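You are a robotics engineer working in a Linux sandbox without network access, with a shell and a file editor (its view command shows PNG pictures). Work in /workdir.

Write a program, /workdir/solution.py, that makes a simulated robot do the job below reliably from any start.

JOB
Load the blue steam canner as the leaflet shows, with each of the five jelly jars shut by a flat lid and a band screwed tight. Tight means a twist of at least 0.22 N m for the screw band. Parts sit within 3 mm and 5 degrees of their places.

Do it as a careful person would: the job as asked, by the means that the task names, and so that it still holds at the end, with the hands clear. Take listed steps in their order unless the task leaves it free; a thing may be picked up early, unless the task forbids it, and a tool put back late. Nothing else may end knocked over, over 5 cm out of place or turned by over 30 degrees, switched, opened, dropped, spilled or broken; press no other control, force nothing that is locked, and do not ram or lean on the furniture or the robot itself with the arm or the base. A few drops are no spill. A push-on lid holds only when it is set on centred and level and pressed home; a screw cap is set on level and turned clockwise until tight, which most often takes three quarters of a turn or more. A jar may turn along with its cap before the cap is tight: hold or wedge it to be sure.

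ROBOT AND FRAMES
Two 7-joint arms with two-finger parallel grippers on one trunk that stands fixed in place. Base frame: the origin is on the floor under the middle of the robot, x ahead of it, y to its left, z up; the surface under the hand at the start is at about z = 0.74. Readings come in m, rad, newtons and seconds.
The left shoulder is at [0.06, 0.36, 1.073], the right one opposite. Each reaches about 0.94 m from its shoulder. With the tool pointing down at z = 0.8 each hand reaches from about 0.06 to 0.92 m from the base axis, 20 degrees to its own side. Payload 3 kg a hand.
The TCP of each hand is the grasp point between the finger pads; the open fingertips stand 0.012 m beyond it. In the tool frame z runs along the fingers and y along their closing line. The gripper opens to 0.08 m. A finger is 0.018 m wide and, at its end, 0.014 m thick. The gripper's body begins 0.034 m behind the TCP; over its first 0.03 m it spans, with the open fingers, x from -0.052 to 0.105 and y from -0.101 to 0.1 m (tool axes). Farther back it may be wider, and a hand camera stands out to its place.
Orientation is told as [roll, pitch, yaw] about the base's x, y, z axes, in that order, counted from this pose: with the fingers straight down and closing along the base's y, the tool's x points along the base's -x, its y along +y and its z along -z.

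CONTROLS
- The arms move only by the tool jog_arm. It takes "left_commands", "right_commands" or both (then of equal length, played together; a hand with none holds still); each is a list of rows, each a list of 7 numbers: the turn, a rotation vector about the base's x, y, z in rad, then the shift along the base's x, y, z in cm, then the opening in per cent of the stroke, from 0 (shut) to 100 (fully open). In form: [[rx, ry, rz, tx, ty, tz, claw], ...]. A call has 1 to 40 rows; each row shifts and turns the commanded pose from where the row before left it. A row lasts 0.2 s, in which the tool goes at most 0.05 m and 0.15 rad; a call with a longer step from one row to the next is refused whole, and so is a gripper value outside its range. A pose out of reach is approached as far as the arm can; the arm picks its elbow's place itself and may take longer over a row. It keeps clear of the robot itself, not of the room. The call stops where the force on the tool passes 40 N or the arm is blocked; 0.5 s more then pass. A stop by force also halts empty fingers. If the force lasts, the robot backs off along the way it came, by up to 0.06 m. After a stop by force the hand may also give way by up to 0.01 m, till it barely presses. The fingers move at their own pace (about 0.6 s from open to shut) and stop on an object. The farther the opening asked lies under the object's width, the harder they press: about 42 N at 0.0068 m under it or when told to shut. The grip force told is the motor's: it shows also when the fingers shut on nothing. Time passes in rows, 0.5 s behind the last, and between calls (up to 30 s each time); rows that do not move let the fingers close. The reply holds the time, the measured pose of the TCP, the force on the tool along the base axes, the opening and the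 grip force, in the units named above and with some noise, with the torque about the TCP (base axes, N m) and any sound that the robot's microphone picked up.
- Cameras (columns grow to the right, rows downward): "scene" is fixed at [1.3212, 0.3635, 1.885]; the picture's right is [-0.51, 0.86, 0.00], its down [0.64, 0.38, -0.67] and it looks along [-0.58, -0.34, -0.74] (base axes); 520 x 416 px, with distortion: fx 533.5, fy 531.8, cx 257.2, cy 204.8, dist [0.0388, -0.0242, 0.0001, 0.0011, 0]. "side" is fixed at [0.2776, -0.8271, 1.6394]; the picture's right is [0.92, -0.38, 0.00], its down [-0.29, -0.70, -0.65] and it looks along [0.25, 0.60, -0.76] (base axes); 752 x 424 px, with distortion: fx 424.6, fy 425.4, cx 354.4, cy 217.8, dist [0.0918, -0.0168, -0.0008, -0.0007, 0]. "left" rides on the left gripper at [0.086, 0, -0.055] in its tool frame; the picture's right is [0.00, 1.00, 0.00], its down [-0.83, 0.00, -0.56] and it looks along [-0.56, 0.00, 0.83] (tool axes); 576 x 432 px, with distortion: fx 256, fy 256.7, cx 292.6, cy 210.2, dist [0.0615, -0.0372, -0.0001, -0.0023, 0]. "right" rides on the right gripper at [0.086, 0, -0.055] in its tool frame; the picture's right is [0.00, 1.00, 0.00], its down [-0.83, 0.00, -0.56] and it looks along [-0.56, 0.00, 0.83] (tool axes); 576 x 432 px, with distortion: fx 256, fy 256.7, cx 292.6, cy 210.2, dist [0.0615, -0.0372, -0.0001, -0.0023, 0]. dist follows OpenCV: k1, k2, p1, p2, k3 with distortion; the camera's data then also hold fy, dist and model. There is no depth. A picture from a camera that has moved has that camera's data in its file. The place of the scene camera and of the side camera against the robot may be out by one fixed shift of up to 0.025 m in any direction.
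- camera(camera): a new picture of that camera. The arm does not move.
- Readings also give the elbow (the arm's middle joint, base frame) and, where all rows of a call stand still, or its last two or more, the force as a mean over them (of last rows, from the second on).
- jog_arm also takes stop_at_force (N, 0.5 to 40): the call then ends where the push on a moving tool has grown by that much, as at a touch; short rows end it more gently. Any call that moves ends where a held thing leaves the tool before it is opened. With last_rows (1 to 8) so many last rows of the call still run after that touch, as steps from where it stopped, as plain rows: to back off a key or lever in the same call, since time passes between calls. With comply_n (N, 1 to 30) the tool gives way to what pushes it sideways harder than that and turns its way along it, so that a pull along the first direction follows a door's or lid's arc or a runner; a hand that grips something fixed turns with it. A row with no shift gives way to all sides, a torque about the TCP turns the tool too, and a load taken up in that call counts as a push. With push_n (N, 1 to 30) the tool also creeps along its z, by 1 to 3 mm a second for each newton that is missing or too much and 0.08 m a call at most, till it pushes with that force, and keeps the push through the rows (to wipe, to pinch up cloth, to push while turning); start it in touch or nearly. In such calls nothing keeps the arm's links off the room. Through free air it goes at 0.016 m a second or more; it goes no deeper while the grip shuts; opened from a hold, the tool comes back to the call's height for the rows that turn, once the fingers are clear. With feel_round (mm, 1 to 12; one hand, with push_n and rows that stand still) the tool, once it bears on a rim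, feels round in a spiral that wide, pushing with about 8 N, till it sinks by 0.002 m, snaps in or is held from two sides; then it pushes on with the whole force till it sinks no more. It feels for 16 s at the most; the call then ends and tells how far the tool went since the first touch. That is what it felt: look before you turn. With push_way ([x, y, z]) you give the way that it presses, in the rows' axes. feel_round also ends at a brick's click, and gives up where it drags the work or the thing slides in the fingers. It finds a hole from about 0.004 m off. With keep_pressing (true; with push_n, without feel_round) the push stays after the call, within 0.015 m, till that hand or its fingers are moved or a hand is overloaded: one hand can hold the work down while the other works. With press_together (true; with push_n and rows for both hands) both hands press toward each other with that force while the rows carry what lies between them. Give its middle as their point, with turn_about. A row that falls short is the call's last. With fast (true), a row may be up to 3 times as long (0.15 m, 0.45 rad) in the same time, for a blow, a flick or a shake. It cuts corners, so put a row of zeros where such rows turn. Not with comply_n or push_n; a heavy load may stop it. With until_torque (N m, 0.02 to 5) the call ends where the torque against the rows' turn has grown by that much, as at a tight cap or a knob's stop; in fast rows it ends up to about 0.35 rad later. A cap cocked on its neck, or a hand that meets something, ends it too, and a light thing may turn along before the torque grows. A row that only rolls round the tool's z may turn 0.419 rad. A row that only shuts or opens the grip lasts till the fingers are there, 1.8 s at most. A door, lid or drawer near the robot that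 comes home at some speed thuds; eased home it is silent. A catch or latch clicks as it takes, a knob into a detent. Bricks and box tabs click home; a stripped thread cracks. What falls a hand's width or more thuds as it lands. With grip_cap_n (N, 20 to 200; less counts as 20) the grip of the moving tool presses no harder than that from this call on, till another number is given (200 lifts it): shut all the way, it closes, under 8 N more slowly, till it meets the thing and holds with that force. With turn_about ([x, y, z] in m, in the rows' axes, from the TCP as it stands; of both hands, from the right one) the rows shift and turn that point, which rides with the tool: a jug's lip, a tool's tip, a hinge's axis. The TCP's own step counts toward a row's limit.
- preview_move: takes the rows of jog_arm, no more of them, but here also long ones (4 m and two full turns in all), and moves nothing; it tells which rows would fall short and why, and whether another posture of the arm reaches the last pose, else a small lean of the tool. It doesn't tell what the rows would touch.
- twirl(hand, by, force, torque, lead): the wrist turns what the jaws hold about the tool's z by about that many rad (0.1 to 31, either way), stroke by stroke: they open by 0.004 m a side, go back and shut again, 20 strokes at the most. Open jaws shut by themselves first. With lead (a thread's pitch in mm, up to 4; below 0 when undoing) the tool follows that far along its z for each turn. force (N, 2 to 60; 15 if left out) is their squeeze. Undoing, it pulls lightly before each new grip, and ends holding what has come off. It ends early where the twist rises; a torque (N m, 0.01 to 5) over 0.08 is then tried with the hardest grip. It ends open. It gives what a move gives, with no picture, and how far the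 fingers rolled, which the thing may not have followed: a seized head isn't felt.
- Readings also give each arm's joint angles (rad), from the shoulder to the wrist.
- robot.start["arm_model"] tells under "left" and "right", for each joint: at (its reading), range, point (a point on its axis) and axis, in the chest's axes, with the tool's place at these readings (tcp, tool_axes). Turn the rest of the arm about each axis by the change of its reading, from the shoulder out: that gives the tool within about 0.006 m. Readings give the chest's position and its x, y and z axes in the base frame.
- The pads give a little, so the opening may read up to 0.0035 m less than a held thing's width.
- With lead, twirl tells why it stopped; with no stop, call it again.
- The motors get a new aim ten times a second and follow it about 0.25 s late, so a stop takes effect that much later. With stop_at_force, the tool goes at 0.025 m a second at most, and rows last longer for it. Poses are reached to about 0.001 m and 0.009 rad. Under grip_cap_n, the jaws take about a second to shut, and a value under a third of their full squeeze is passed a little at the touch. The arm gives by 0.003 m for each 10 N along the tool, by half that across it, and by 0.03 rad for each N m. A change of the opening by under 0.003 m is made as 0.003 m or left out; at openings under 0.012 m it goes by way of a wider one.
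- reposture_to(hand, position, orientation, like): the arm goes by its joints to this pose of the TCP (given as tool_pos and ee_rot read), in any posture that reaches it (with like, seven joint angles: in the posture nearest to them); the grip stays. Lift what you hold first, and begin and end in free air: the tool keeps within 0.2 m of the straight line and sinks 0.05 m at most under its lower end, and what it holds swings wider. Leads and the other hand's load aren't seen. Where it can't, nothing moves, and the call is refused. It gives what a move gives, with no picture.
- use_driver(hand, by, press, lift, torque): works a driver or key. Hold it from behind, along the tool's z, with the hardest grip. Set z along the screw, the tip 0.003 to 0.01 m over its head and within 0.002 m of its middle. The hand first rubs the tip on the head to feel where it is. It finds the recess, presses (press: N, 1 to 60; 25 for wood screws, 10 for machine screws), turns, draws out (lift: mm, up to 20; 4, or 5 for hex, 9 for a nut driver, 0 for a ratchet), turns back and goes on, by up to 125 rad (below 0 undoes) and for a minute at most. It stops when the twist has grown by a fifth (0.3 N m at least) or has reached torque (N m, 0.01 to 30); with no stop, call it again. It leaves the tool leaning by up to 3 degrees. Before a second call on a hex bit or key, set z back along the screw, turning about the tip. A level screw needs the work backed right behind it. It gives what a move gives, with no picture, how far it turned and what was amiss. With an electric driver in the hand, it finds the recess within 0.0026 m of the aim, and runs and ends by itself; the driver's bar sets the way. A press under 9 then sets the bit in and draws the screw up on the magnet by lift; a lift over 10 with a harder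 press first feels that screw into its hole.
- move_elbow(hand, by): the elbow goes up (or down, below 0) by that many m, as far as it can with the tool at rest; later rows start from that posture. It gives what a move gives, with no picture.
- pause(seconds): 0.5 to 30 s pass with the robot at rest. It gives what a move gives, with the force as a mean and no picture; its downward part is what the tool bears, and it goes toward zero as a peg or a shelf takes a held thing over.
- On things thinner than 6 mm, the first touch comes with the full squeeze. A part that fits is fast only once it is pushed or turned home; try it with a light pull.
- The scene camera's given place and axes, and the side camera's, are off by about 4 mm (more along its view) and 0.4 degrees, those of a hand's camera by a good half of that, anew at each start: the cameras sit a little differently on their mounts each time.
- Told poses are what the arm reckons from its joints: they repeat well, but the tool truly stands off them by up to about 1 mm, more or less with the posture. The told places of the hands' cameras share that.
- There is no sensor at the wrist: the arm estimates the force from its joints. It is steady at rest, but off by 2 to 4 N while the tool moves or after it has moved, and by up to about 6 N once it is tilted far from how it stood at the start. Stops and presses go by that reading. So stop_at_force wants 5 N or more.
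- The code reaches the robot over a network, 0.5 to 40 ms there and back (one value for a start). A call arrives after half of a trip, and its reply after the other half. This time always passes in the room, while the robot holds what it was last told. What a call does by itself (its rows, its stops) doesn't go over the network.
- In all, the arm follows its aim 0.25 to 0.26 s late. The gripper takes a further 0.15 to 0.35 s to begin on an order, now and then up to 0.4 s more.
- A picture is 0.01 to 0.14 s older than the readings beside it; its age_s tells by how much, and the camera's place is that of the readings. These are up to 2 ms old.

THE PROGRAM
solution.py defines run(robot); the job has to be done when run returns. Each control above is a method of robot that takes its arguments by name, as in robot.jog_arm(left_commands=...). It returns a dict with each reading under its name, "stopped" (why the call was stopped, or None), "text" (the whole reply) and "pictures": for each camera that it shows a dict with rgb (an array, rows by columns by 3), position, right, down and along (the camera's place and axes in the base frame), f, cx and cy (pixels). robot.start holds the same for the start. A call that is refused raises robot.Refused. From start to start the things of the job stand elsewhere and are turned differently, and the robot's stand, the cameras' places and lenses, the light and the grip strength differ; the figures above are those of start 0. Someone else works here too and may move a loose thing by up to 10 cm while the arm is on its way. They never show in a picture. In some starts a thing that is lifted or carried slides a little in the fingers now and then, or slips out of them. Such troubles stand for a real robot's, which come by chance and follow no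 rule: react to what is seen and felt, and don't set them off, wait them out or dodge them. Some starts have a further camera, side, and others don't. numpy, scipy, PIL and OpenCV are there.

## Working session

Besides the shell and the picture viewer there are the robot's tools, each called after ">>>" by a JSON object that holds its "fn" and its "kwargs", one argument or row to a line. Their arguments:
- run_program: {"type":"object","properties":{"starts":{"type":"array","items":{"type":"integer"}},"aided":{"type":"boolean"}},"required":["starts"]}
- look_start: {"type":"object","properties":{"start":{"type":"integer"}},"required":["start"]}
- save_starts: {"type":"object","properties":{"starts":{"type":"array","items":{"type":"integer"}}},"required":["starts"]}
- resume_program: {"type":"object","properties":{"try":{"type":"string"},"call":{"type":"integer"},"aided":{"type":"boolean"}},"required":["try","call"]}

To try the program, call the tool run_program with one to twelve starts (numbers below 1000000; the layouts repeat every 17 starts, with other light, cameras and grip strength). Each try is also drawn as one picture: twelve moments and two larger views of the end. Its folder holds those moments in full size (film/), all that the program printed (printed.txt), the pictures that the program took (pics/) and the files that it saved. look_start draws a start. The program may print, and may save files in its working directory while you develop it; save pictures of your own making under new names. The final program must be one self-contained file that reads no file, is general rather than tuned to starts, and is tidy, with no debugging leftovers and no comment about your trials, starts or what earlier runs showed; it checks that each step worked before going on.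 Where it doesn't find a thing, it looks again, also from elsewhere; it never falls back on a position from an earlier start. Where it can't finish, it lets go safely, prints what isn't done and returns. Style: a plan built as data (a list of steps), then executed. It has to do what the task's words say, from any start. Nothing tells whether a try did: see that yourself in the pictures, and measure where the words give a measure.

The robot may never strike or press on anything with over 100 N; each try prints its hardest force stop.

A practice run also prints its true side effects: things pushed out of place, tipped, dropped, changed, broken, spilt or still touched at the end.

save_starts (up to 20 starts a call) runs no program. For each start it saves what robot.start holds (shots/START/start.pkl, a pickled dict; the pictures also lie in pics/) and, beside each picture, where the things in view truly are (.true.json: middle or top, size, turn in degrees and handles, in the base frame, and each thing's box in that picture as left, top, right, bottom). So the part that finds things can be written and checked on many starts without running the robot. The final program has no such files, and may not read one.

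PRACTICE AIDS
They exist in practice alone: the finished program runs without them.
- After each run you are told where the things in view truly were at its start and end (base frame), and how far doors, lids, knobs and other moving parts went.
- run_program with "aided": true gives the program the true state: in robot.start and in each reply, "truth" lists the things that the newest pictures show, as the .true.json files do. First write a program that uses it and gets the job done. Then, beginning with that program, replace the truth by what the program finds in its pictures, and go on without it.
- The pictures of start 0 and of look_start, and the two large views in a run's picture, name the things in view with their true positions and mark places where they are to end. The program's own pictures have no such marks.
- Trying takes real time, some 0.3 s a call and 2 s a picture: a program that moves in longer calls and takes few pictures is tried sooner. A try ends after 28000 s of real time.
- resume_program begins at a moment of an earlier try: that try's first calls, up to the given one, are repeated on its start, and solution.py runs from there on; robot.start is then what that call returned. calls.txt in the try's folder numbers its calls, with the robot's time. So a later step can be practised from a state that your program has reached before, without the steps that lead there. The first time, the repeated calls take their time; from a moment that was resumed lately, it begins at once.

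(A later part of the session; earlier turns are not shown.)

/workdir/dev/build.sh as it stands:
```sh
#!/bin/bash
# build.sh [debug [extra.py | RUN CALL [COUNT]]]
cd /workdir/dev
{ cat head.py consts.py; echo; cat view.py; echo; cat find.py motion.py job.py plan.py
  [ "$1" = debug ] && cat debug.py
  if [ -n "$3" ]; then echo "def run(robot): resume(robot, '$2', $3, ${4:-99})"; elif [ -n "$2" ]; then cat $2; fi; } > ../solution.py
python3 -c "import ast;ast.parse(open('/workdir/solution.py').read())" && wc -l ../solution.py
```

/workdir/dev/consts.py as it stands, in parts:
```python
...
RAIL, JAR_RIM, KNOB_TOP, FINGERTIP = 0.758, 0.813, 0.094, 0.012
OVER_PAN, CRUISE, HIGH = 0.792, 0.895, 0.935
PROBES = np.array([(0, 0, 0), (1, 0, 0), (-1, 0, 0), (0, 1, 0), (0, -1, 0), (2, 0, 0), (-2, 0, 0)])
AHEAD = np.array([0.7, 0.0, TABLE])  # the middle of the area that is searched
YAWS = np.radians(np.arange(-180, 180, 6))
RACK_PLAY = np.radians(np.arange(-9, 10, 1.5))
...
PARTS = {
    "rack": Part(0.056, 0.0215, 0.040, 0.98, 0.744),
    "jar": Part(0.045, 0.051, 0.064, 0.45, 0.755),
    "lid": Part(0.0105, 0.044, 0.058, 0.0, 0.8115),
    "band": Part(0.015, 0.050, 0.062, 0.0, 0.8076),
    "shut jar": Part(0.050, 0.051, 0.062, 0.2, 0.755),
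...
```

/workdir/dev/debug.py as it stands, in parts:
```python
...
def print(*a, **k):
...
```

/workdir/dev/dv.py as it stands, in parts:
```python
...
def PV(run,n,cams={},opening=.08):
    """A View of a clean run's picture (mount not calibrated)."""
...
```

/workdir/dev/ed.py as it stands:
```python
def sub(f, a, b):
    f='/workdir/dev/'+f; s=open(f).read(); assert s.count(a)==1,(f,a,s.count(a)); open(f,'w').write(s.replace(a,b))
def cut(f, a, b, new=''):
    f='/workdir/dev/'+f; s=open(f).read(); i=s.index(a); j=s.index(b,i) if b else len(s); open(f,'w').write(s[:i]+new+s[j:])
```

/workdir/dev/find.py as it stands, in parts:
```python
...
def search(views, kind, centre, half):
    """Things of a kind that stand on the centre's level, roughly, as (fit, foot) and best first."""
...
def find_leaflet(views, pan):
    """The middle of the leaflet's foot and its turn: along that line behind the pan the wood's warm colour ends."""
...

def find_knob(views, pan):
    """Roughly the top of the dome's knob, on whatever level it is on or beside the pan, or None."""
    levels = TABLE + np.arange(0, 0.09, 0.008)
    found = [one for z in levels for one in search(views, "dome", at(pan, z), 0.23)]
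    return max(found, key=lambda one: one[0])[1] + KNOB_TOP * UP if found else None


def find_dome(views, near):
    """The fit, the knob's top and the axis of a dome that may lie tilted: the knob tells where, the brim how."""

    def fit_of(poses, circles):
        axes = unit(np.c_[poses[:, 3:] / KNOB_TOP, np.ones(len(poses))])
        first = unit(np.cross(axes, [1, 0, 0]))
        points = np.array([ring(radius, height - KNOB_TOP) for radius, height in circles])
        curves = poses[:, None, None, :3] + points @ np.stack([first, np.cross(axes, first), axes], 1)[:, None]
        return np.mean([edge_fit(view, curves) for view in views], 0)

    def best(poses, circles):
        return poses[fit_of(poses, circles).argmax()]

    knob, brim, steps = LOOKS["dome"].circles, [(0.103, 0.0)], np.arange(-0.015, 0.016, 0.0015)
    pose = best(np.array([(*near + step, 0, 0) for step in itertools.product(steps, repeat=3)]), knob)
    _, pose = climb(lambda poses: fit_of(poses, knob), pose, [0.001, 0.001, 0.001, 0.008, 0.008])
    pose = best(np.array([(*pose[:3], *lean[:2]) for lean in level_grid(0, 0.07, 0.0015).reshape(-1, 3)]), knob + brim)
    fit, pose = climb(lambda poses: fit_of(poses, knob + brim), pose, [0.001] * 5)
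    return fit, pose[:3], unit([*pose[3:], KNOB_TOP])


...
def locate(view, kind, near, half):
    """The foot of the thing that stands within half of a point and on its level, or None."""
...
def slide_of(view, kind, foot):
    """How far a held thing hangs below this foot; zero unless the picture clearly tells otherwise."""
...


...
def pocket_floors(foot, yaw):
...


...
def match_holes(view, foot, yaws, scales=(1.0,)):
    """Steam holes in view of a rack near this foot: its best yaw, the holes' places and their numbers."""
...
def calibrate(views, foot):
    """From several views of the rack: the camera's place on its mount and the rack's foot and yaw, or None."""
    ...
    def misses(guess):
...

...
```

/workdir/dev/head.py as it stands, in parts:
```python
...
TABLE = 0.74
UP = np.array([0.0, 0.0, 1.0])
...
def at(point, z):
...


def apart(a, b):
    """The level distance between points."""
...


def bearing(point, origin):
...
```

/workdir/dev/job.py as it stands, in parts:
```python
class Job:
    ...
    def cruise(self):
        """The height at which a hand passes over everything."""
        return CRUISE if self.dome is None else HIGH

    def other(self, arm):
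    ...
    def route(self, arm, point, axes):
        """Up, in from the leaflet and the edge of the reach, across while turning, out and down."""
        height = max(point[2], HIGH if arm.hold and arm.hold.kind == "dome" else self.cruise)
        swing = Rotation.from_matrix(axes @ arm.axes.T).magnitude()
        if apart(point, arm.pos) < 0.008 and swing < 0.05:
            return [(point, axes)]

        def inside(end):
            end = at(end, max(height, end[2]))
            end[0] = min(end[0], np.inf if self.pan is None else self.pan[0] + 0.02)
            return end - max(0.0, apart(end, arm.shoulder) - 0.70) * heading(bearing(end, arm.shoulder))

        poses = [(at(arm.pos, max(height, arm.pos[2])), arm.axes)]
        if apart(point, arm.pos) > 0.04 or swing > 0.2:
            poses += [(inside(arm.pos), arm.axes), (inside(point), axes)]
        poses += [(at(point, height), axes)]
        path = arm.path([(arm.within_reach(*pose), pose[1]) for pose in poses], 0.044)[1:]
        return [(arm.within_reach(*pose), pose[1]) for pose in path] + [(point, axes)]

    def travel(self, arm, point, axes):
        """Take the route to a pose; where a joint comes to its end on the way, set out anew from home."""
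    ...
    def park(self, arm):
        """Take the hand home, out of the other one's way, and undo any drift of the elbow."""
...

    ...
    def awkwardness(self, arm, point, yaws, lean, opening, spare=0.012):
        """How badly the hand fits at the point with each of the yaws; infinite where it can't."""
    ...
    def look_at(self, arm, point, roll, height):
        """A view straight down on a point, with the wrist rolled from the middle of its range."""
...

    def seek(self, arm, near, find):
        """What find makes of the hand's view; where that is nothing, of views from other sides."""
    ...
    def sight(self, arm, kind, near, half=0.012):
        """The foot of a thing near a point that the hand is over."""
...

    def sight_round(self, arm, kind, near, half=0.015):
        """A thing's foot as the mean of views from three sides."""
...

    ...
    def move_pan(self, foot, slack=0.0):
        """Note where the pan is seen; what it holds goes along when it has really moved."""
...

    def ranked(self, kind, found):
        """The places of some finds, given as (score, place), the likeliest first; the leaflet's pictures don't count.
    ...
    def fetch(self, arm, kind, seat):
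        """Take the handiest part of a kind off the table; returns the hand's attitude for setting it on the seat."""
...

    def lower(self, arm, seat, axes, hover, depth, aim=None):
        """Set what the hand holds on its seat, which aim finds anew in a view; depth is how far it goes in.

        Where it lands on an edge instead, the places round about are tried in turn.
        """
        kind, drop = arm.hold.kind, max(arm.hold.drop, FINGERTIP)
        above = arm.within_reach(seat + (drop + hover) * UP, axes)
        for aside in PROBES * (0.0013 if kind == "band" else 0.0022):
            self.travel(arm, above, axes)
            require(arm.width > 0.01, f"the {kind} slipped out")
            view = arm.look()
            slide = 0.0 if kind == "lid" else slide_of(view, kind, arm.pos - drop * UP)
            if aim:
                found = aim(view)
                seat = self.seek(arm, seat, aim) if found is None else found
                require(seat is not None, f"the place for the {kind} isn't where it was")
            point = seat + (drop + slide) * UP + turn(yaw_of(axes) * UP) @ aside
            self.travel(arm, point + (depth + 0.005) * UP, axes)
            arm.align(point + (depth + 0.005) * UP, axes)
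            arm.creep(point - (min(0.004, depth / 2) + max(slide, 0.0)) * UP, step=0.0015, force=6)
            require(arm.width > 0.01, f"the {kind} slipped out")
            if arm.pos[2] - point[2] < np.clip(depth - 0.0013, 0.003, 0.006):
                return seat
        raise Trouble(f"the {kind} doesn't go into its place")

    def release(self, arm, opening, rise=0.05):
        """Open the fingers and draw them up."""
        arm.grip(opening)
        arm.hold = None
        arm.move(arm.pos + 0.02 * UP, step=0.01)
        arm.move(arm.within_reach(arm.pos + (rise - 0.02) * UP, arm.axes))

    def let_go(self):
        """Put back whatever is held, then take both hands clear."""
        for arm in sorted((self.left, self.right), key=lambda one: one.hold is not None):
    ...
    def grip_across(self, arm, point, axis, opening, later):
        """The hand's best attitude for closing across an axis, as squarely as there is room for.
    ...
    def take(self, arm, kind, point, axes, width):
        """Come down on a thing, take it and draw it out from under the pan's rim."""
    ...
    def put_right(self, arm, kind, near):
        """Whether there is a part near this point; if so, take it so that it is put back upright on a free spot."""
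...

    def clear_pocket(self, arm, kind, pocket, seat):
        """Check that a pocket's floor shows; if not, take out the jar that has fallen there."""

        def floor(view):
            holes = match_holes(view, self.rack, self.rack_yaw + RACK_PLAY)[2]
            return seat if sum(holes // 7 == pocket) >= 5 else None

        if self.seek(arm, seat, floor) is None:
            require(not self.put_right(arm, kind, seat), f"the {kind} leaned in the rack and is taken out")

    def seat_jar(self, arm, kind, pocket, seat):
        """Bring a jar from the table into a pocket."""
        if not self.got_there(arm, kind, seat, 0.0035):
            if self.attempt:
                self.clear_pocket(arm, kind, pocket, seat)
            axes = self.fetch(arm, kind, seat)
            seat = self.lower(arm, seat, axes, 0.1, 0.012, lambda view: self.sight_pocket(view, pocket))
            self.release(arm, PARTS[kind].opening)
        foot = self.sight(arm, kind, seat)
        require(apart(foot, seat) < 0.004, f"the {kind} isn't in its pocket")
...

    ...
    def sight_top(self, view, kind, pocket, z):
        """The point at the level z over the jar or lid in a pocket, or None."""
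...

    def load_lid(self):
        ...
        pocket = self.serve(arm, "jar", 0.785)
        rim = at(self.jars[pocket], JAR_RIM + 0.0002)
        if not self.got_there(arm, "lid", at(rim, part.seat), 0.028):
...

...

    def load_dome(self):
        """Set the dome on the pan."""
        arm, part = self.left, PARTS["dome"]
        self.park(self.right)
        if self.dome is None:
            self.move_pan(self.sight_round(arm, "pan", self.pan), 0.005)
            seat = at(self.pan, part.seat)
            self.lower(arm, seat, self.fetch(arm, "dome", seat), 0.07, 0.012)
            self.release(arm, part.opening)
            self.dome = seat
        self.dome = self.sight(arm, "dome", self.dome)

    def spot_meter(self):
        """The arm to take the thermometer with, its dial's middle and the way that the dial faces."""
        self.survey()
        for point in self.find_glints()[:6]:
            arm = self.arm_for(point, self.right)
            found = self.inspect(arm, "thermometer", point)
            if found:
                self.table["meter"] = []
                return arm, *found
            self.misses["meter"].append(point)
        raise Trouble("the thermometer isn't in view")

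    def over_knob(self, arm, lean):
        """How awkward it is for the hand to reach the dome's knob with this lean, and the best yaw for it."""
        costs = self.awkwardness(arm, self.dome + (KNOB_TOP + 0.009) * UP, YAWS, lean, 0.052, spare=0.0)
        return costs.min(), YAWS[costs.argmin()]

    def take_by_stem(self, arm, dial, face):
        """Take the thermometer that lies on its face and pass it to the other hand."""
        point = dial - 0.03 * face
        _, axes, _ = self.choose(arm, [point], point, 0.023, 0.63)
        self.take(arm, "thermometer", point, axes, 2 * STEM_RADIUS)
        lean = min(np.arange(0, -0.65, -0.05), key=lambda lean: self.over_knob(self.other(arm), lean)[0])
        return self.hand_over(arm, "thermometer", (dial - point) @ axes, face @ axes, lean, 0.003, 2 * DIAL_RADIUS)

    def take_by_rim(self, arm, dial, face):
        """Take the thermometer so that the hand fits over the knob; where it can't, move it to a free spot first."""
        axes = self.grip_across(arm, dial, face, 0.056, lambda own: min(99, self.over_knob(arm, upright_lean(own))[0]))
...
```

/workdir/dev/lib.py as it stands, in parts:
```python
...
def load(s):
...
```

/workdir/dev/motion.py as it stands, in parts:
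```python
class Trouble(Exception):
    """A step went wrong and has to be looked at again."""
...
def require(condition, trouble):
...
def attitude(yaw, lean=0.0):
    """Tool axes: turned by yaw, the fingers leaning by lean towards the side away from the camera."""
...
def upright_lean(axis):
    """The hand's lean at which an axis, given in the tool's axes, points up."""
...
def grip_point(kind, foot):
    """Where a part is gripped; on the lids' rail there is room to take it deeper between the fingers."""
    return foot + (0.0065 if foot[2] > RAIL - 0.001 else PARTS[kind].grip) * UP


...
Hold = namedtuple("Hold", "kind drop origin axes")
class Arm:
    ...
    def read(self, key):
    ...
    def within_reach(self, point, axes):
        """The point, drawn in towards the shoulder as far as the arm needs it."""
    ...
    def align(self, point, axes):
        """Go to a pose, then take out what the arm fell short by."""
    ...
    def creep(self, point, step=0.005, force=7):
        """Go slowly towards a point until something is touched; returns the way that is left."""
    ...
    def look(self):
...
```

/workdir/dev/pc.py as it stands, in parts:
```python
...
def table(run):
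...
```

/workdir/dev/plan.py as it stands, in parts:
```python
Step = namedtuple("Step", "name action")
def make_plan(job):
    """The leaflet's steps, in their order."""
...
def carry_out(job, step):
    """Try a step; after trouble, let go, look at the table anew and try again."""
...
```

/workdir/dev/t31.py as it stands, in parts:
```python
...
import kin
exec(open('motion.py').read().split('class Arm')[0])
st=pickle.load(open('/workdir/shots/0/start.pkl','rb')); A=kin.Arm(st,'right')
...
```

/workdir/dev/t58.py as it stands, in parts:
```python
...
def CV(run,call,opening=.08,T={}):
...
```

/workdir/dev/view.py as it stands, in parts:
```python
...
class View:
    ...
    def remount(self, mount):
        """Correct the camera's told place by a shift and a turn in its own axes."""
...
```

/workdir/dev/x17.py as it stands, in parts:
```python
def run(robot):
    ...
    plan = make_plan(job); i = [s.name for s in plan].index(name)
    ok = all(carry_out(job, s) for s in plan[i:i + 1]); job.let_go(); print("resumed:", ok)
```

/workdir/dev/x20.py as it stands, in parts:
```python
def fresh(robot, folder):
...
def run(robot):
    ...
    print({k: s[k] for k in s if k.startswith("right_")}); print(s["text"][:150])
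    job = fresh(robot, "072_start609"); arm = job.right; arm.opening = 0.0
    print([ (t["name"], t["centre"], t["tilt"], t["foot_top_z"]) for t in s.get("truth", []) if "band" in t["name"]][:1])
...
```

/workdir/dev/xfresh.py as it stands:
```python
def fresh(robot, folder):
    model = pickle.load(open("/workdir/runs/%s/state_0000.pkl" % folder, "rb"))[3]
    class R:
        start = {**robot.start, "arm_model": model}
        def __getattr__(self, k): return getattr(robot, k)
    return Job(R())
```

```bash
cd /workdir/dev; python3 - <<'E'
from ed import *
cut('find.py','def find_knob(','def find_dome(')
sub('find.py','[(0.103, 0.0)], np.arange','[(0.102, 0.0)], np.arange')
sub('motion.py','(0.0065 if foot[2] > RAIL','(0.0075 if foot[2] > RAIL')
sub('consts.py','PROBES = np.array([(0, 0, 0), (1, 0, 0), (-1, 0, 0), (0, 1, 0), (0, -1, 0), (2, 0, 0), (-2, 0, 0)])',
 'PROBES = np.array([(0, 0, 0), (-1, 0, 0), (1, 0, 0), (0, 1, 0), (0, -1, 0), (-2, 0, 0), (2, 0, 0)])\n'
 "BAND_OFFSET = np.array([0.0007, 0.0, 0.0])  # of a band's middle from the TCP, in the base's axes at yaw 0")
sub('job.py','''        """The height at which a hand passes over everything."""
        return CRUISE if self.dome is None else HIGH
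''','''        """The height at which a hand passes over everything; once the jars are shut, the dome may be over them."""
        return HIGH if set(self.pockets) == {"tight"} else CRUISE
''')
sub('job.py','height = max(point[2], HIGH if arm.hold and arm.hold.kind == "dome" else self.cruise)','height = max(point[2], self.cruise)')
sub('job.py','''        above = arm.within_reach(seat + (drop + hover) * UP, axes)
        for aside in PROBES * (0.0013 if kind == "band" else 0.0022):
            self.travel(arm, above, axes)
            require(arm.width > 0.01, f"the {kind} slipped out")
            view = arm.look()
            slide = 0.0 if kind == "lid" else slide_of(view, kind, arm.pos - drop * UP)
            if aim:
                found = aim(view)
                seat''','''        above, landed = arm.within_reach(seat + (drop + hover) * UP, axes), None
        for aside in PROBES * 0.0013 - BAND_OFFSET if kind == "band" else PROBES * 0.0022:
            self.travel(arm, above, axes)
            require(arm.width > 0.01, f"the {kind} slipped out")
            view = arm.look()
            slide = 0.0 if kind == "lid" else slide_of(view, kind, arm.pos - drop * UP)
            if aim:
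                found = aim(view)
                if found is None and kind == "band" and landed is not None and self.bare_holes(view, seat) > 3:
                    return self.return_jar(arm, seat, landed, axes)
                seat''')
sub('job.py','''                return seat
        raise Trouble(f"the {kind} doesn't go into its place")
''','''                return seat
            landed = arm.pos
        raise Trouble(f"the {kind} doesn't go into its place")

    def return_jar(self, arm, seat, landed, axes):
        """A band that landed high has caught the thread all the same and brought its jar up: go back down with it."""
        self.travel(arm, landed + 0.02 * UP, axes)
        arm.align(landed + 0.02 * UP, axes)
        arm.creep(landed - 0.004 * UP, step=0.0015, force=6)
        require(arm.pos[2] < landed[2] + 0.003, "the jar doesn't go back into its pocket")
        return seat
''')
cut('job.py','    def clear_pocket(','    def seat_jar(','''    def bare_holes(self, view, point):
        """How many steam holes show in the floor of the pocket under a point."""
        pocket = apart(pocket_floors(self.rack, self.rack_yaw), point).argmin()
        return sum(match_holes(view, self.rack, self.rack_yaw + RACK_PLAY)[2] // 7 == pocket)

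    def clear_pocket(self, arm, kind, seat):
        """Check that a pocket's floor shows; if not, take out the jar that has fallen there."""
        if self.seek(arm, seat, lambda view: seat if self.bare_holes(view, seat) >= 5 else None) is None:
            require(not self.put_right(arm, kind, seat), f"the {kind} leaned in the rack and is taken out")

''')
sub('job.py','self.clear_pocket(arm, kind, pocket, seat)','self.clear_pocket(arm, kind, seat)')
sub('job.py','JAR_RIM + 0.0002)','JAR_RIM - 0.0004)')
cut('job.py','    def load_dome(','    def spot_meter(','''    def load_dome(self):
        """Set the dome on the pan."""
        arm, part = self.left, PARTS["dome"]
        self.park(self.right)
        if self.dome is None:
            knob = self.spot_knob() if self.attempt else None
            if knob is None or apart(knob, self.pan) > 0.1:
                self.move_pan(self.sight_round(arm, "pan", self.pan), 0.005)
            seat = at(self.pan, part.seat)
            axes = self.fetch(arm, "dome", seat) if knob is None else self.lift_dome(arm, knob, seat)
            self.lower(arm, seat, axes, 0.07, 0.012)
            self.release(arm, part.opening)
            self.dome = seat
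        self.dome = self.sight(arm, "dome", self.dome)

    def spot_knob(self):
        """Roughly the top of the dome's knob, if the survey shows that the dome has come to rest on the pan."""
        levels = TABLE + np.arange(0, 0.09, 0.008)
        found = [one for z in levels for one in search(self.views, "dome", at(self.pan, z), (0.32, 0.66))]
        knobs = self.ranked("dome", [(score, foot + KNOB_TOP * UP) for score, foot in found])
        return knobs[0] if knobs and apart(knobs[0], self.pan) < 0.235 else None

    def lift_dome(self, arm, knob, seat):
        """Take the dome that rests anyhow on the pan; returns the hand's attitude for setting it level on the seat."""
        part, leans = PARTS["dome"], np.linspace(-1, 1, 41)
        self.table["dome"] = []
        self.misses["dome"].append(knob)  # until it is in the hand
        fit, top, axis = find_dome([self.look_at(arm, knob, roll, knob[2] + 0.07) for roll in (2.1, 0.0, -2.1)], knob)
        require(fit > 0.18, "the dome isn't where it was")
        point = top - (KNOB_TOP - part.grip) * axis
        costs = np.array([self.awkwardness(arm, seat + part.grip * UP, YAWS, lean, part.opening) for lean in leans])
        axes = self.grip_across(arm, point, axis, part.opening,
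                                lambda own: np.interp(upright_lean(own), leans, costs.min(1).clip(max=99), 99, 99))
        self.take(arm, "dome", point, axes, part.width)
        self.misses["dome"].pop()
        arm.hold, lean = arm.hold._replace(drop=part.grip), upright_lean(axis @ axes)
        return attitude(YAWS[costs[abs(leans - lean).argmin()].argmin()], lean)

''')
E
cat > t66.py <<'E'
from t58 import *
run='074_start612'; T=pc.table(run)
cal=calibrate([CV(run,c) for c in (18,20,22)],np.array([.646,-.521,.74])); mount=cal[0]
rack=np.array([.609,-.141,.744]); seat=np.array([.566,-.101,.8076]); yaw=bearing(seat,rack)
for c in (578,584,585,587,589):
    v=CV(run,c,.05); v.remount(mount); print(c,locate(v,'lid',at(seat,.8115),.01),np.bincount(match_holes(v,rack,yaw+RACK_PLAY)[2]//7,minlength=5))
E
python3 t66.py; sed -n 886,896p ../runs/074_start621/calls.txt; cat > t67.py <<'E'
from t58 import *
run='074_start621'; T=pc.table(run)
print(calibrate([CV(run,c) for c in (50,52,54)],np.array([.749,.064,.744])))
E
```

```text
578 [ 0.564625  -0.1009375  0.8115   ] [0 0 0 1 0]
584 None [3 0 0 0 0]
585 None [3 0 0 0 0]
587 None [5 0 0 0 0]
589 None [5 0 0 0 0]
886 1462.2 s jog_arm
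887 1463.5 s jog_arm
888 1466.6 s jog_arm
889 1467.7 s jog_arm
890 1468.8 s jog_arm
891 1469.8 s jog_arm
892 1470.9 s jog_arm
893 1474.8 s jog_arm
894 1477.3 s jog_arm
895 1477.3 s camera
896 1479.9 s jog_arm
```

```bash
cd /workdir/dev; python3 - <<'E'
from ed import *
sub('job.py','self.bare_holes(view, seat) > 3','self.bare_holes(view, seat) > 1')
E
cat > t68.py <<'E'
from t58 import *
out={}
for run,rack0,pan in (('074_start612',(.646,-.521),(.608,-.138)),('074_start621',None,(.749,.064))):
    T=pc.table(run); pan=at(pan,.74); d={}
    sv=[CV(run,c) for c in sorted(T)[:6]]
    if rack0 is None: rack0=search(sv,'rack',pan,(.32,.66))[0][1]
    d['right']=calibrate([CV(run,c) for c in (18,20,22)],at(rack0,.74))[0]
    ls=[c for c in T if 'left' in T[c][1] and 25<c<70]
    d['left']=next(c for c in (calibrate([CV(run,c) for c in ls[i:i+3]],at(pan,.744)) for i in range(3)) if c)[0]
    d['wood']={h:PV.__defaults__[0][run,h].wood for h in ('left','right')}
    d['leaflet']=find_leaflet(sv,pan); out[run]=d; print(run,d)
pickle.dump(out,open('/workdir/dev/st68.pkl','wb'))
E
python3 t68.py
cat > x19.py <<'E'
def run(robot):
    import inspect, textwrap
    name = "074_start612" if robot.start["clock"] < 1100 else "074_start621"
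    d = pickle.load(open("/workdir/dev/st68.pkl", "rb"))[name]
    job = fresh(robot, "072_start609"); job.leaflet = d["leaflet"]
    for a in (job.left, job.right): a.camera.mount, a.camera.wood = d[a.name], d["wood"][a.name]
    plan = make_plan(job); names = [s.name for s in plan]
    if name.endswith("612"):
        job.pan, job.rack = np.array([.609, -.138, .74]), np.array([.609, -.141, .744]); seat = np.array([.566, -.101, .8076])
        job.rack_yaw = bearing(seat, job.rack); job.jars = pocket_floors(job.rack, job.rack_yaw); job.pockets = ["lid", "lid", "tight", "tight", "tight"]
        arm = job.right; arm.opening = 0.0; arm.hold = Hold("band", 0.015, np.array([.5, -.45, .755]), attitude(0))
        src = open("/workdir/dev/job.py").read(); src = textwrap.dedent(src[src.index("    def lower("):src.index("    def return_jar(")])
        env = dict(globals()); exec(src.replace("axes), None\n", "axes), arm.pos\n"), env)
        env["lower"](job, arm, seat, arm.axes, 0.05, 0.007, lambda view: job.sight_top(view, "lid", 0, seat[2]))
        job.pockets[0] = "band"; i = names.index("band 4 screwed down")
        ok = all(carry_out(job, s) for s in plan[i:i + 2])
    else:
        job.pan, job.rack = np.array([.749, .064, .74]), np.array([.749, .064, .744]); job.rack_yaw = 3.16
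        job.jars = pocket_floors(job.rack, job.rack_yaw); job.pockets = ["tight"] * 5
        job.left.opening = 0.0; first = [1]
        def act():
            if first and first.pop(): raise Trouble("slipped")
            job.load_dome()
        ok = carry_out(job, Step("dome on the pan", act)) and carry_out(job, plan[-1])
    job.let_go(); print("resumed:", ok)
E
cat xfresh.py x19.py > x20.py; ./build.sh debug x20.py
```

```text
074_start612 {'right': array([ 0.00204847,  0.00331685,  0.00082196,  0.00364627, -0.00241805, -0.00134484]), 'left': array([-0.00095276, -0.00038072, -0.00068855,  0.00305766,  0.00061782,  0.00044292]), 'wood': {'left': array([ 0.5317586 , -0.05776292,  4.6882296 ], dtype=float32), 'right': array([ 0.56152993, -0.05114666,  4.8068075 ], dtype=float32)}, 'leaflet': (array([ 0.781, -0.19 ,  0.74 ]), np.float64(-0.05235987755982989))}
074_start621 {'right': array([-0.00185163, -0.00136692,  0.00227275,  0.00204649, -0.00213342, -0.00134688]), 'left': array([ 0.00227983,  0.00164322, -0.00280861,  0.00340248,  0.000296  ,  0.00041639]), 'wood': {'left': array([ 0.44208488, -0.02918171,  4.86558   ], dtype=float32), 'right': array([ 0.4274134 , -0.03446738,  5.063426  ], dtype=float32)}, 'leaflet': (array([0.914, 0.044, 0.74 ]), np.float64(-0.12217304763960307))}
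1757 ../solution.py
```

>>> {"fn": "resume_program", "kwargs": {
  "try": "074_start612",
  "call": 582,
  "aided": true
}}

```text
start 612: the program ran to its end; ended at 1176 s after 99 calls; force stops 0; side effects: none; picture: runs/081_start612/film.png
truly, at the start (base frame, m): canner pan middle [0.608, -0.138, 0.759], turned -89.0 degrees; jar rack middle [0.646, -0.521, 0.771], turned -168.0 degrees; small jelly jar middle [0.412, 0.363, 0.769], turned -88.0 degrees; flat sealing lid middle [0.407, -0.259, 0.76], turned -93.0 degrees; small jelly jar middle [0.399, 0.278, 0.769], turned -5.0 degrees; flat sealing lid middle [0.404, -0.322, 0.76], turned -93.0 degrees; small jelly jar middle [0.462, 0.051, 0.769], turned -67.0 degrees; flat sealing lid middle [0.401, -0.385, 0.76], turned -93.0 degrees; small jelly jar middle [0.422, -0.073, 0.769], turned -3.0 degrees; flat sealing lid middle [0.399, -0.448, 0.76], turned -93.0 degrees; small jelly jar middle [0.538, 0.025, 0.769], turned -93.0 degrees; flat sealing lid middle [0.396, -0.511, 0.76], turned -93.0 degrees; glass canner dome middle [0.65, 0.179, 0.787], turned 5.0 degrees; dial thermometer middle [0.662, -0.328, 0.763], turned 0.0 degrees; screw band middle [0.496, -0.287, 0.746], turned -86.0 degrees; screw band middle [0.502, -0.366, 0.746], turned -88.0 degrees
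truly, at the end (base frame, m): canner pan middle [0.609, -0.138, 0.759], turned -89.0 degrees; jar rack middle [0.609, -0.141, 0.775], turned -132.0 degrees; small jelly jar middle [0.622, -0.2, 0.784], turned -9.0 degrees; flat sealing lid middle [0.558, -0.17, 0.813], turned -114.0 degrees; small jelly jar middle [0.558, -0.17, 0.784], turned -101.0 degrees; flat sealing lid middle [0.634, -0.087, 0.813], turned -150.0 degrees; small jelly jar middle [0.566, -0.101, 0.784], turned 87.0 degrees; flat sealing lid middle [0.565, -0.1, 0.813], turned 60.0 degrees; small jelly jar middle [0.67, -0.147, 0.784], turned -111.0 degrees; flat sealing lid middle [0.622, -0.199, 0.813], turned 31.0 degrees; small jelly jar middle [0.634, -0.086, 0.784], turned -155.0 degrees; flat sealing lid middle [0.67, -0.148, 0.813], turned 135.0 degrees; glass canner dome middle [0.65, 0.179, 0.787], turned 5.0 degrees; dial thermometer middle [0.662, -0.328, 0.763], turned 0.0 degrees; screw band middle [0.496, -0.287, 0.746], turned -86.0 degrees; screw band middle [0.622, -0.2, 0.81], turned 57.0 degrees
resumed: True
```

>>> {"fn": "resume_program", "kwargs": {
  "try": "074_start621",
  "call": 888,
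  "aided": true
}}

```text
start 621: the program ran to its end; ended at 1718 s after 118 calls; force stops 0; side effects: none; picture: runs/082_start621/film.png
truly, at the start (base frame, m): canner pan middle [0.748, 0.064, 0.759], turned -93.0 degrees; jar rack middle [0.753, -0.354, 0.771], turned -173.0 degrees; small jelly jar middle [0.653, 0.488, 0.769], turned -62.0 degrees; flat sealing lid middle [0.504, -0.055, 0.76], turned -87.0 degrees; small jelly jar middle [0.669, 0.378, 0.769], turned -86.0 degrees; flat sealing lid middle [0.506, -0.118, 0.76], turned -87.0 degrees; small jelly jar middle [0.536, 0.387, 0.769], turned 24.0 degrees; flat sealing lid middle [0.509, -0.181, 0.76], turned -87.0 degrees; small jelly jar middle [0.511, 0.194, 0.769], turned -52.0 degrees; flat sealing lid middle [0.512, -0.244, 0.76], turned -87.0 degrees; small jelly jar middle [0.615, 0.238, 0.769], turned -88.0 degrees; flat sealing lid middle [0.515, -0.307, 0.76], turned -87.0 degrees; glass canner dome middle [0.852, 0.404, 0.787], turned 19.0 degrees; dial thermometer middle [0.793, -0.218, 0.763], turned 178.0 degrees; screw band middle [0.588, -0.058, 0.746], turned -89.0 degrees; screw band middle [0.594, -0.166, 0.746], turned -107.0 degrees
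truly, at the end (base frame, m): canner pan middle [0.749, 0.064, 0.759], turned -93.0 degrees; jar rack middle [0.747, 0.064, 0.775], turned -144.0 degrees; small jelly jar middle [0.712, 0.111, 0.784], turned -134.0 degrees; flat sealing lid middle [0.691, 0.046, 0.813], turned 165.0 degrees; small jelly jar middle [0.691, 0.046, 0.784], turned -60.0 degrees; flat sealing lid middle [0.712, 0.112, 0.813], turned 60.0 degrees; small jelly jar middle [0.805, 0.045, 0.784], turned -37.0 degrees; flat sealing lid middle [0.782, 0.112, 0.813], turned 150.0 degrees; small jelly jar middle [0.782, 0.112, 0.784], turned 176.0 degrees; flat sealing lid middle [0.805, 0.044, 0.813], turned 7.0 degrees; small jelly jar middle [0.747, 0.005, 0.784], turned -145.0 degrees; flat sealing lid middle [0.748, 0.005, 0.813], turned -99.0 degrees; glass canner dome middle [0.75, 0.065, 0.815], turned 28.0 degrees; dial thermometer middle [0.75, 0.065, 0.849], turned 170.0 degrees; screw band middle [0.712, 0.111, 0.81], turned -173.0 degrees; screw band middle [0.782, 0.112, 0.81], turned 75.0 degrees
dome on the pan: slipped
resumed: True
```

```bash
cd /workdir; cut -c1-200 runs/081_start612/log.txt | head -16; grep -E "twist" runs/081_start612/log.txt | sed -E 's/.*(.{260})$/\1/'; echo; grep -vE "find_loose" runs/082_start621/log.txt | cut -c1-200 | head -24
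```

```text
 987.3 #2 slide band 2.4 true [ 56.5 -99.  -55.4] tilt 0
 987.3 #2 locate lid NONE near [ 0.5651 -0.1001  0.8115] true [0.566, -0.101] z0.859 yaw -49 tilt 0
 993.3 STEP #5 band 4 screwed down
1000.4    #6 right jog_arm {'push_n': 9, 'until_torque': 0.4} [ 0.5652 -0.1008  0.8233] yaw -0.96 F [-2.   2.3  7. ] T [-0.1  -0.18  0.05] w 0.0499 
1013.6 #10 grasp [right band [ 0.5652 -0.1008  0.8233] 0.0500] ->  at [ 0.5648 -0.1007  0.8225] w 0.0506 true [0.622, -0.2] z0.803 yaw 57 tilt 0
1022.3    #11 right jog_arm {'push_n': 9, 'until_torque': 0.4} [ 0.5658 -0.1008  0.8202] yaw -0.95 F [-1.4  1.1  8.6] T [-0.04 -0.16  0.29] w 0.0506 
1034.9 #15 grasp [right band [ 0.5658 -0.1008  0.8202] 0.0500] ->  at [ 0.5655 -0.1011  0.8202] w 0.0509 true [0.622, -0.2] z0.803 yaw 57 tilt 0
1042.4    #16 right jog_arm {'push_n': 9, 'until_torque': 0.4} [ 0.5658 -0.1011  0.8198] yaw -0.95 F [-4.7  1.5  8.9] T [-0.11 -0.33  0.1 ] w 0.0509 
1055.5 #20 grasp [right band [ 0.5658 -0.1011  0.8198] 0.0500] ->  at [ 0.5656 -0.1006  0.8197] w 0.0506 true [0.622, -0.2] z0.803 yaw 57 tilt 0
1062.6    #21 right jog_arm {'push_n': 9, 'until_torque': 0.4} [ 0.5658 -0.1004  0.8197] yaw -0.95 F [-2.7  1.5 10.2] T [ 0.09 -0.03  0.17] w 0.0506 
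1067.1    cpu 0.2
1067.1 STEP #24 band 4 tight
1067.1 #24 choose [right [[ 0.5651 -0.1001  0.818 ]] [ 0.5651 -0.1001  0.818 ] 0.0580 0.0000] -> [0 A(2.41,-0.00) A(2.41,-0.00)] 
1074.0 #26 locate shut jar [ 0.5659 -0.1016] moved [ 0.8 -1.5] fit 0.59 err [-0.1 -0.6] z0.755 tilt 0
1075.5 #28 locate shut jar [ 0.5661 -0.1013] moved [0.2 0.3] fit 0.65 err [ 0.1 -0.3] z0.755 tilt 0
1082.0 #33 grasp [right band [ 0.5661 -0.1013  0.818 ] 0.0500] ->  at [ 0.5659 -0.1016  0.8179] w 0.0502 true [0.622, -0.2] z0.803 yaw 57 tilt 0
1142.3 #81 twist [right [0.439 0.    0.967]] -> True  (0.16,-0.11) 0.36,0.25 0.42,0.38 0.49,0.39 0.26,0.19 0.20,0.21 0.56,0.55 (0.07,-0.11) true [0.622, -0.2] z0.803 yaw 57 tilt 0 | true [0.439, 0.0] z0.904 yaw 39 tilt 0

1466.6 STEP #0 dome on the pan
1466.6 PRINT #0 dome on the pan: slipped 
1515.7 #21 locate pan [0.7489 0.0632] moved [-0.1 -0.8] fit 0.18 err [-0.1 -0.8] z0.740 tilt 0
1521.1 #23 locate pan [0.7484 0.0645] moved [-0.6  0.5] fit 0.17 err [-0.6  0.5] z0.740 tilt 0
1526.5 #25 locate pan [0.7478 0.0646] moved [-1.2  0.6] fit 0.19 err [-1.2  0.6] z0.740 tilt 0
1526.5 #25 sight_round [left pan [0.749 0.064 0.74 ]] -> [0.7484 0.0641 0.74  ] 
1544.9 #31 grip_across [left [0.7534 0.1827 0.8558] [0.049  0.3264 0.944 ] 0.0560 _] -> A(-1.61,0.19) 
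1556.7 #36 grasp [left dome [0.7534 0.1827 0.8558] 0.0355] ->  at [0.7534 0.1825 0.8558] w 0.0361 true [0.752, 0.169] z0.735 yaw 0 tilt 19
1561.1 #39 slide dome 0.0 true [-1.7 -0.3 -3.7] tilt 2
1568.0    #43 left jog_arm {'stop_at_force': 6} [0.7496 0.0644 0.855 ] yaw -1.15 F [ 0.6 -1.3  0.2] T [-0.01  0.1   0.12] w 0.0359 stopped in row 14 (left hand): the force on the tool changed by as mu
1568.0 #43 lower dome -> [0.749 0.064 0.768] at [0.7496 0.0644 0.855 ] left 0.0 true [0.749, 0.064] z0.768 yaw 28 tilt 0
1571.7 #47 locate dome [0.7495 0.0648] moved [0.5 0.8] fit 0.49 err [0.5 0.8] z0.768 tilt 0
1571.7    cpu 15.8
1571.7 STEP #47 thermometer into the dome
1603.2    #63 left reposture [0.42 0.42 1.05] [-0.1 -0.6 -0.1  2.7 -0.1  1.  -0.1] 
1620.5 #71 find_body thermometer 0.32 [ 0.7922 -0.2174  0.7637] tilt 179.3 true [0.793, -0.218, 0.763] tilt 180
1620.5 #71 choose [right [[ 0.7923 -0.2173  0.7752]] [ 0.7923 -0.2173  0.7752] 0.0230 0.6300] -> [0 A(0.94,0.00) A(0.94,0.00)] 
1632.5 #75 grasp [right thermometer [ 0.7923 -0.2173  0.7752] 0.0060] ->  at [ 0.7921 -0.2171  0.7742] w 0.0059 true [0.792, -0.217] z0.740 yaw 178 tilt 180
1640.6    #78 right reposture [ 0.42 -0.42  1.05] [-0.1 -0.6 -0.1  2.7 -0.1  1.  -0.1] 
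1645.3    #79 right reposture [ 0.58 -0.26  1.  ] [-0.1  0.4 -0.1  2.2  1.4  1.7 -2.5] 
1651.3    #81 left reposture [0.58 0.26 1.  ] [-0.2  0.4 -0.   2.2  1.4  1.7 -2.5] 
1660.1 #87 gauge [0.0004 0.0001 0.03  ] [0.0118 0.0029 0.9999] -> [-0.0001 -0.0004  0.028 ] [-0.0565 -0.091   0.9942] [ 0.5775 -0.0207  1.    ] tilt 86.5 true [0.579, -0.02, 1.001] tilt 90
1667.2 #91 grasp [left thermometer [0.5793 0.0007 1.0012] 0.0392] ->  at [0.5796 0.0008 1.0015] w 0.0387 true [0.579, -0.02] z0.973 yaw 180 tilt 90
1668.5 #92 set_aside [left thermometer 0.0370 0.6000] ->  [[ 0.569 -0.09   0.777] A(-0.01,0.60)]
```

```bash
cd /workdir; dev/build.sh; awk 'length>120' solution.py | wc -l; python3 -m pyflakes solution.py 2>&1 | head -5; grep -nE "open\(|pickle|LOG|truth" solution.py | head; python3 -c "import solution; print('ok')"; cp solution.py dev/final_v6.py; diff dev/final_v5.py dev/final_v6.py | grep -c '^[<>]'
```

```text
1608 ../solution.py
0
python3.13: No module named pyflakes
ok
95
```

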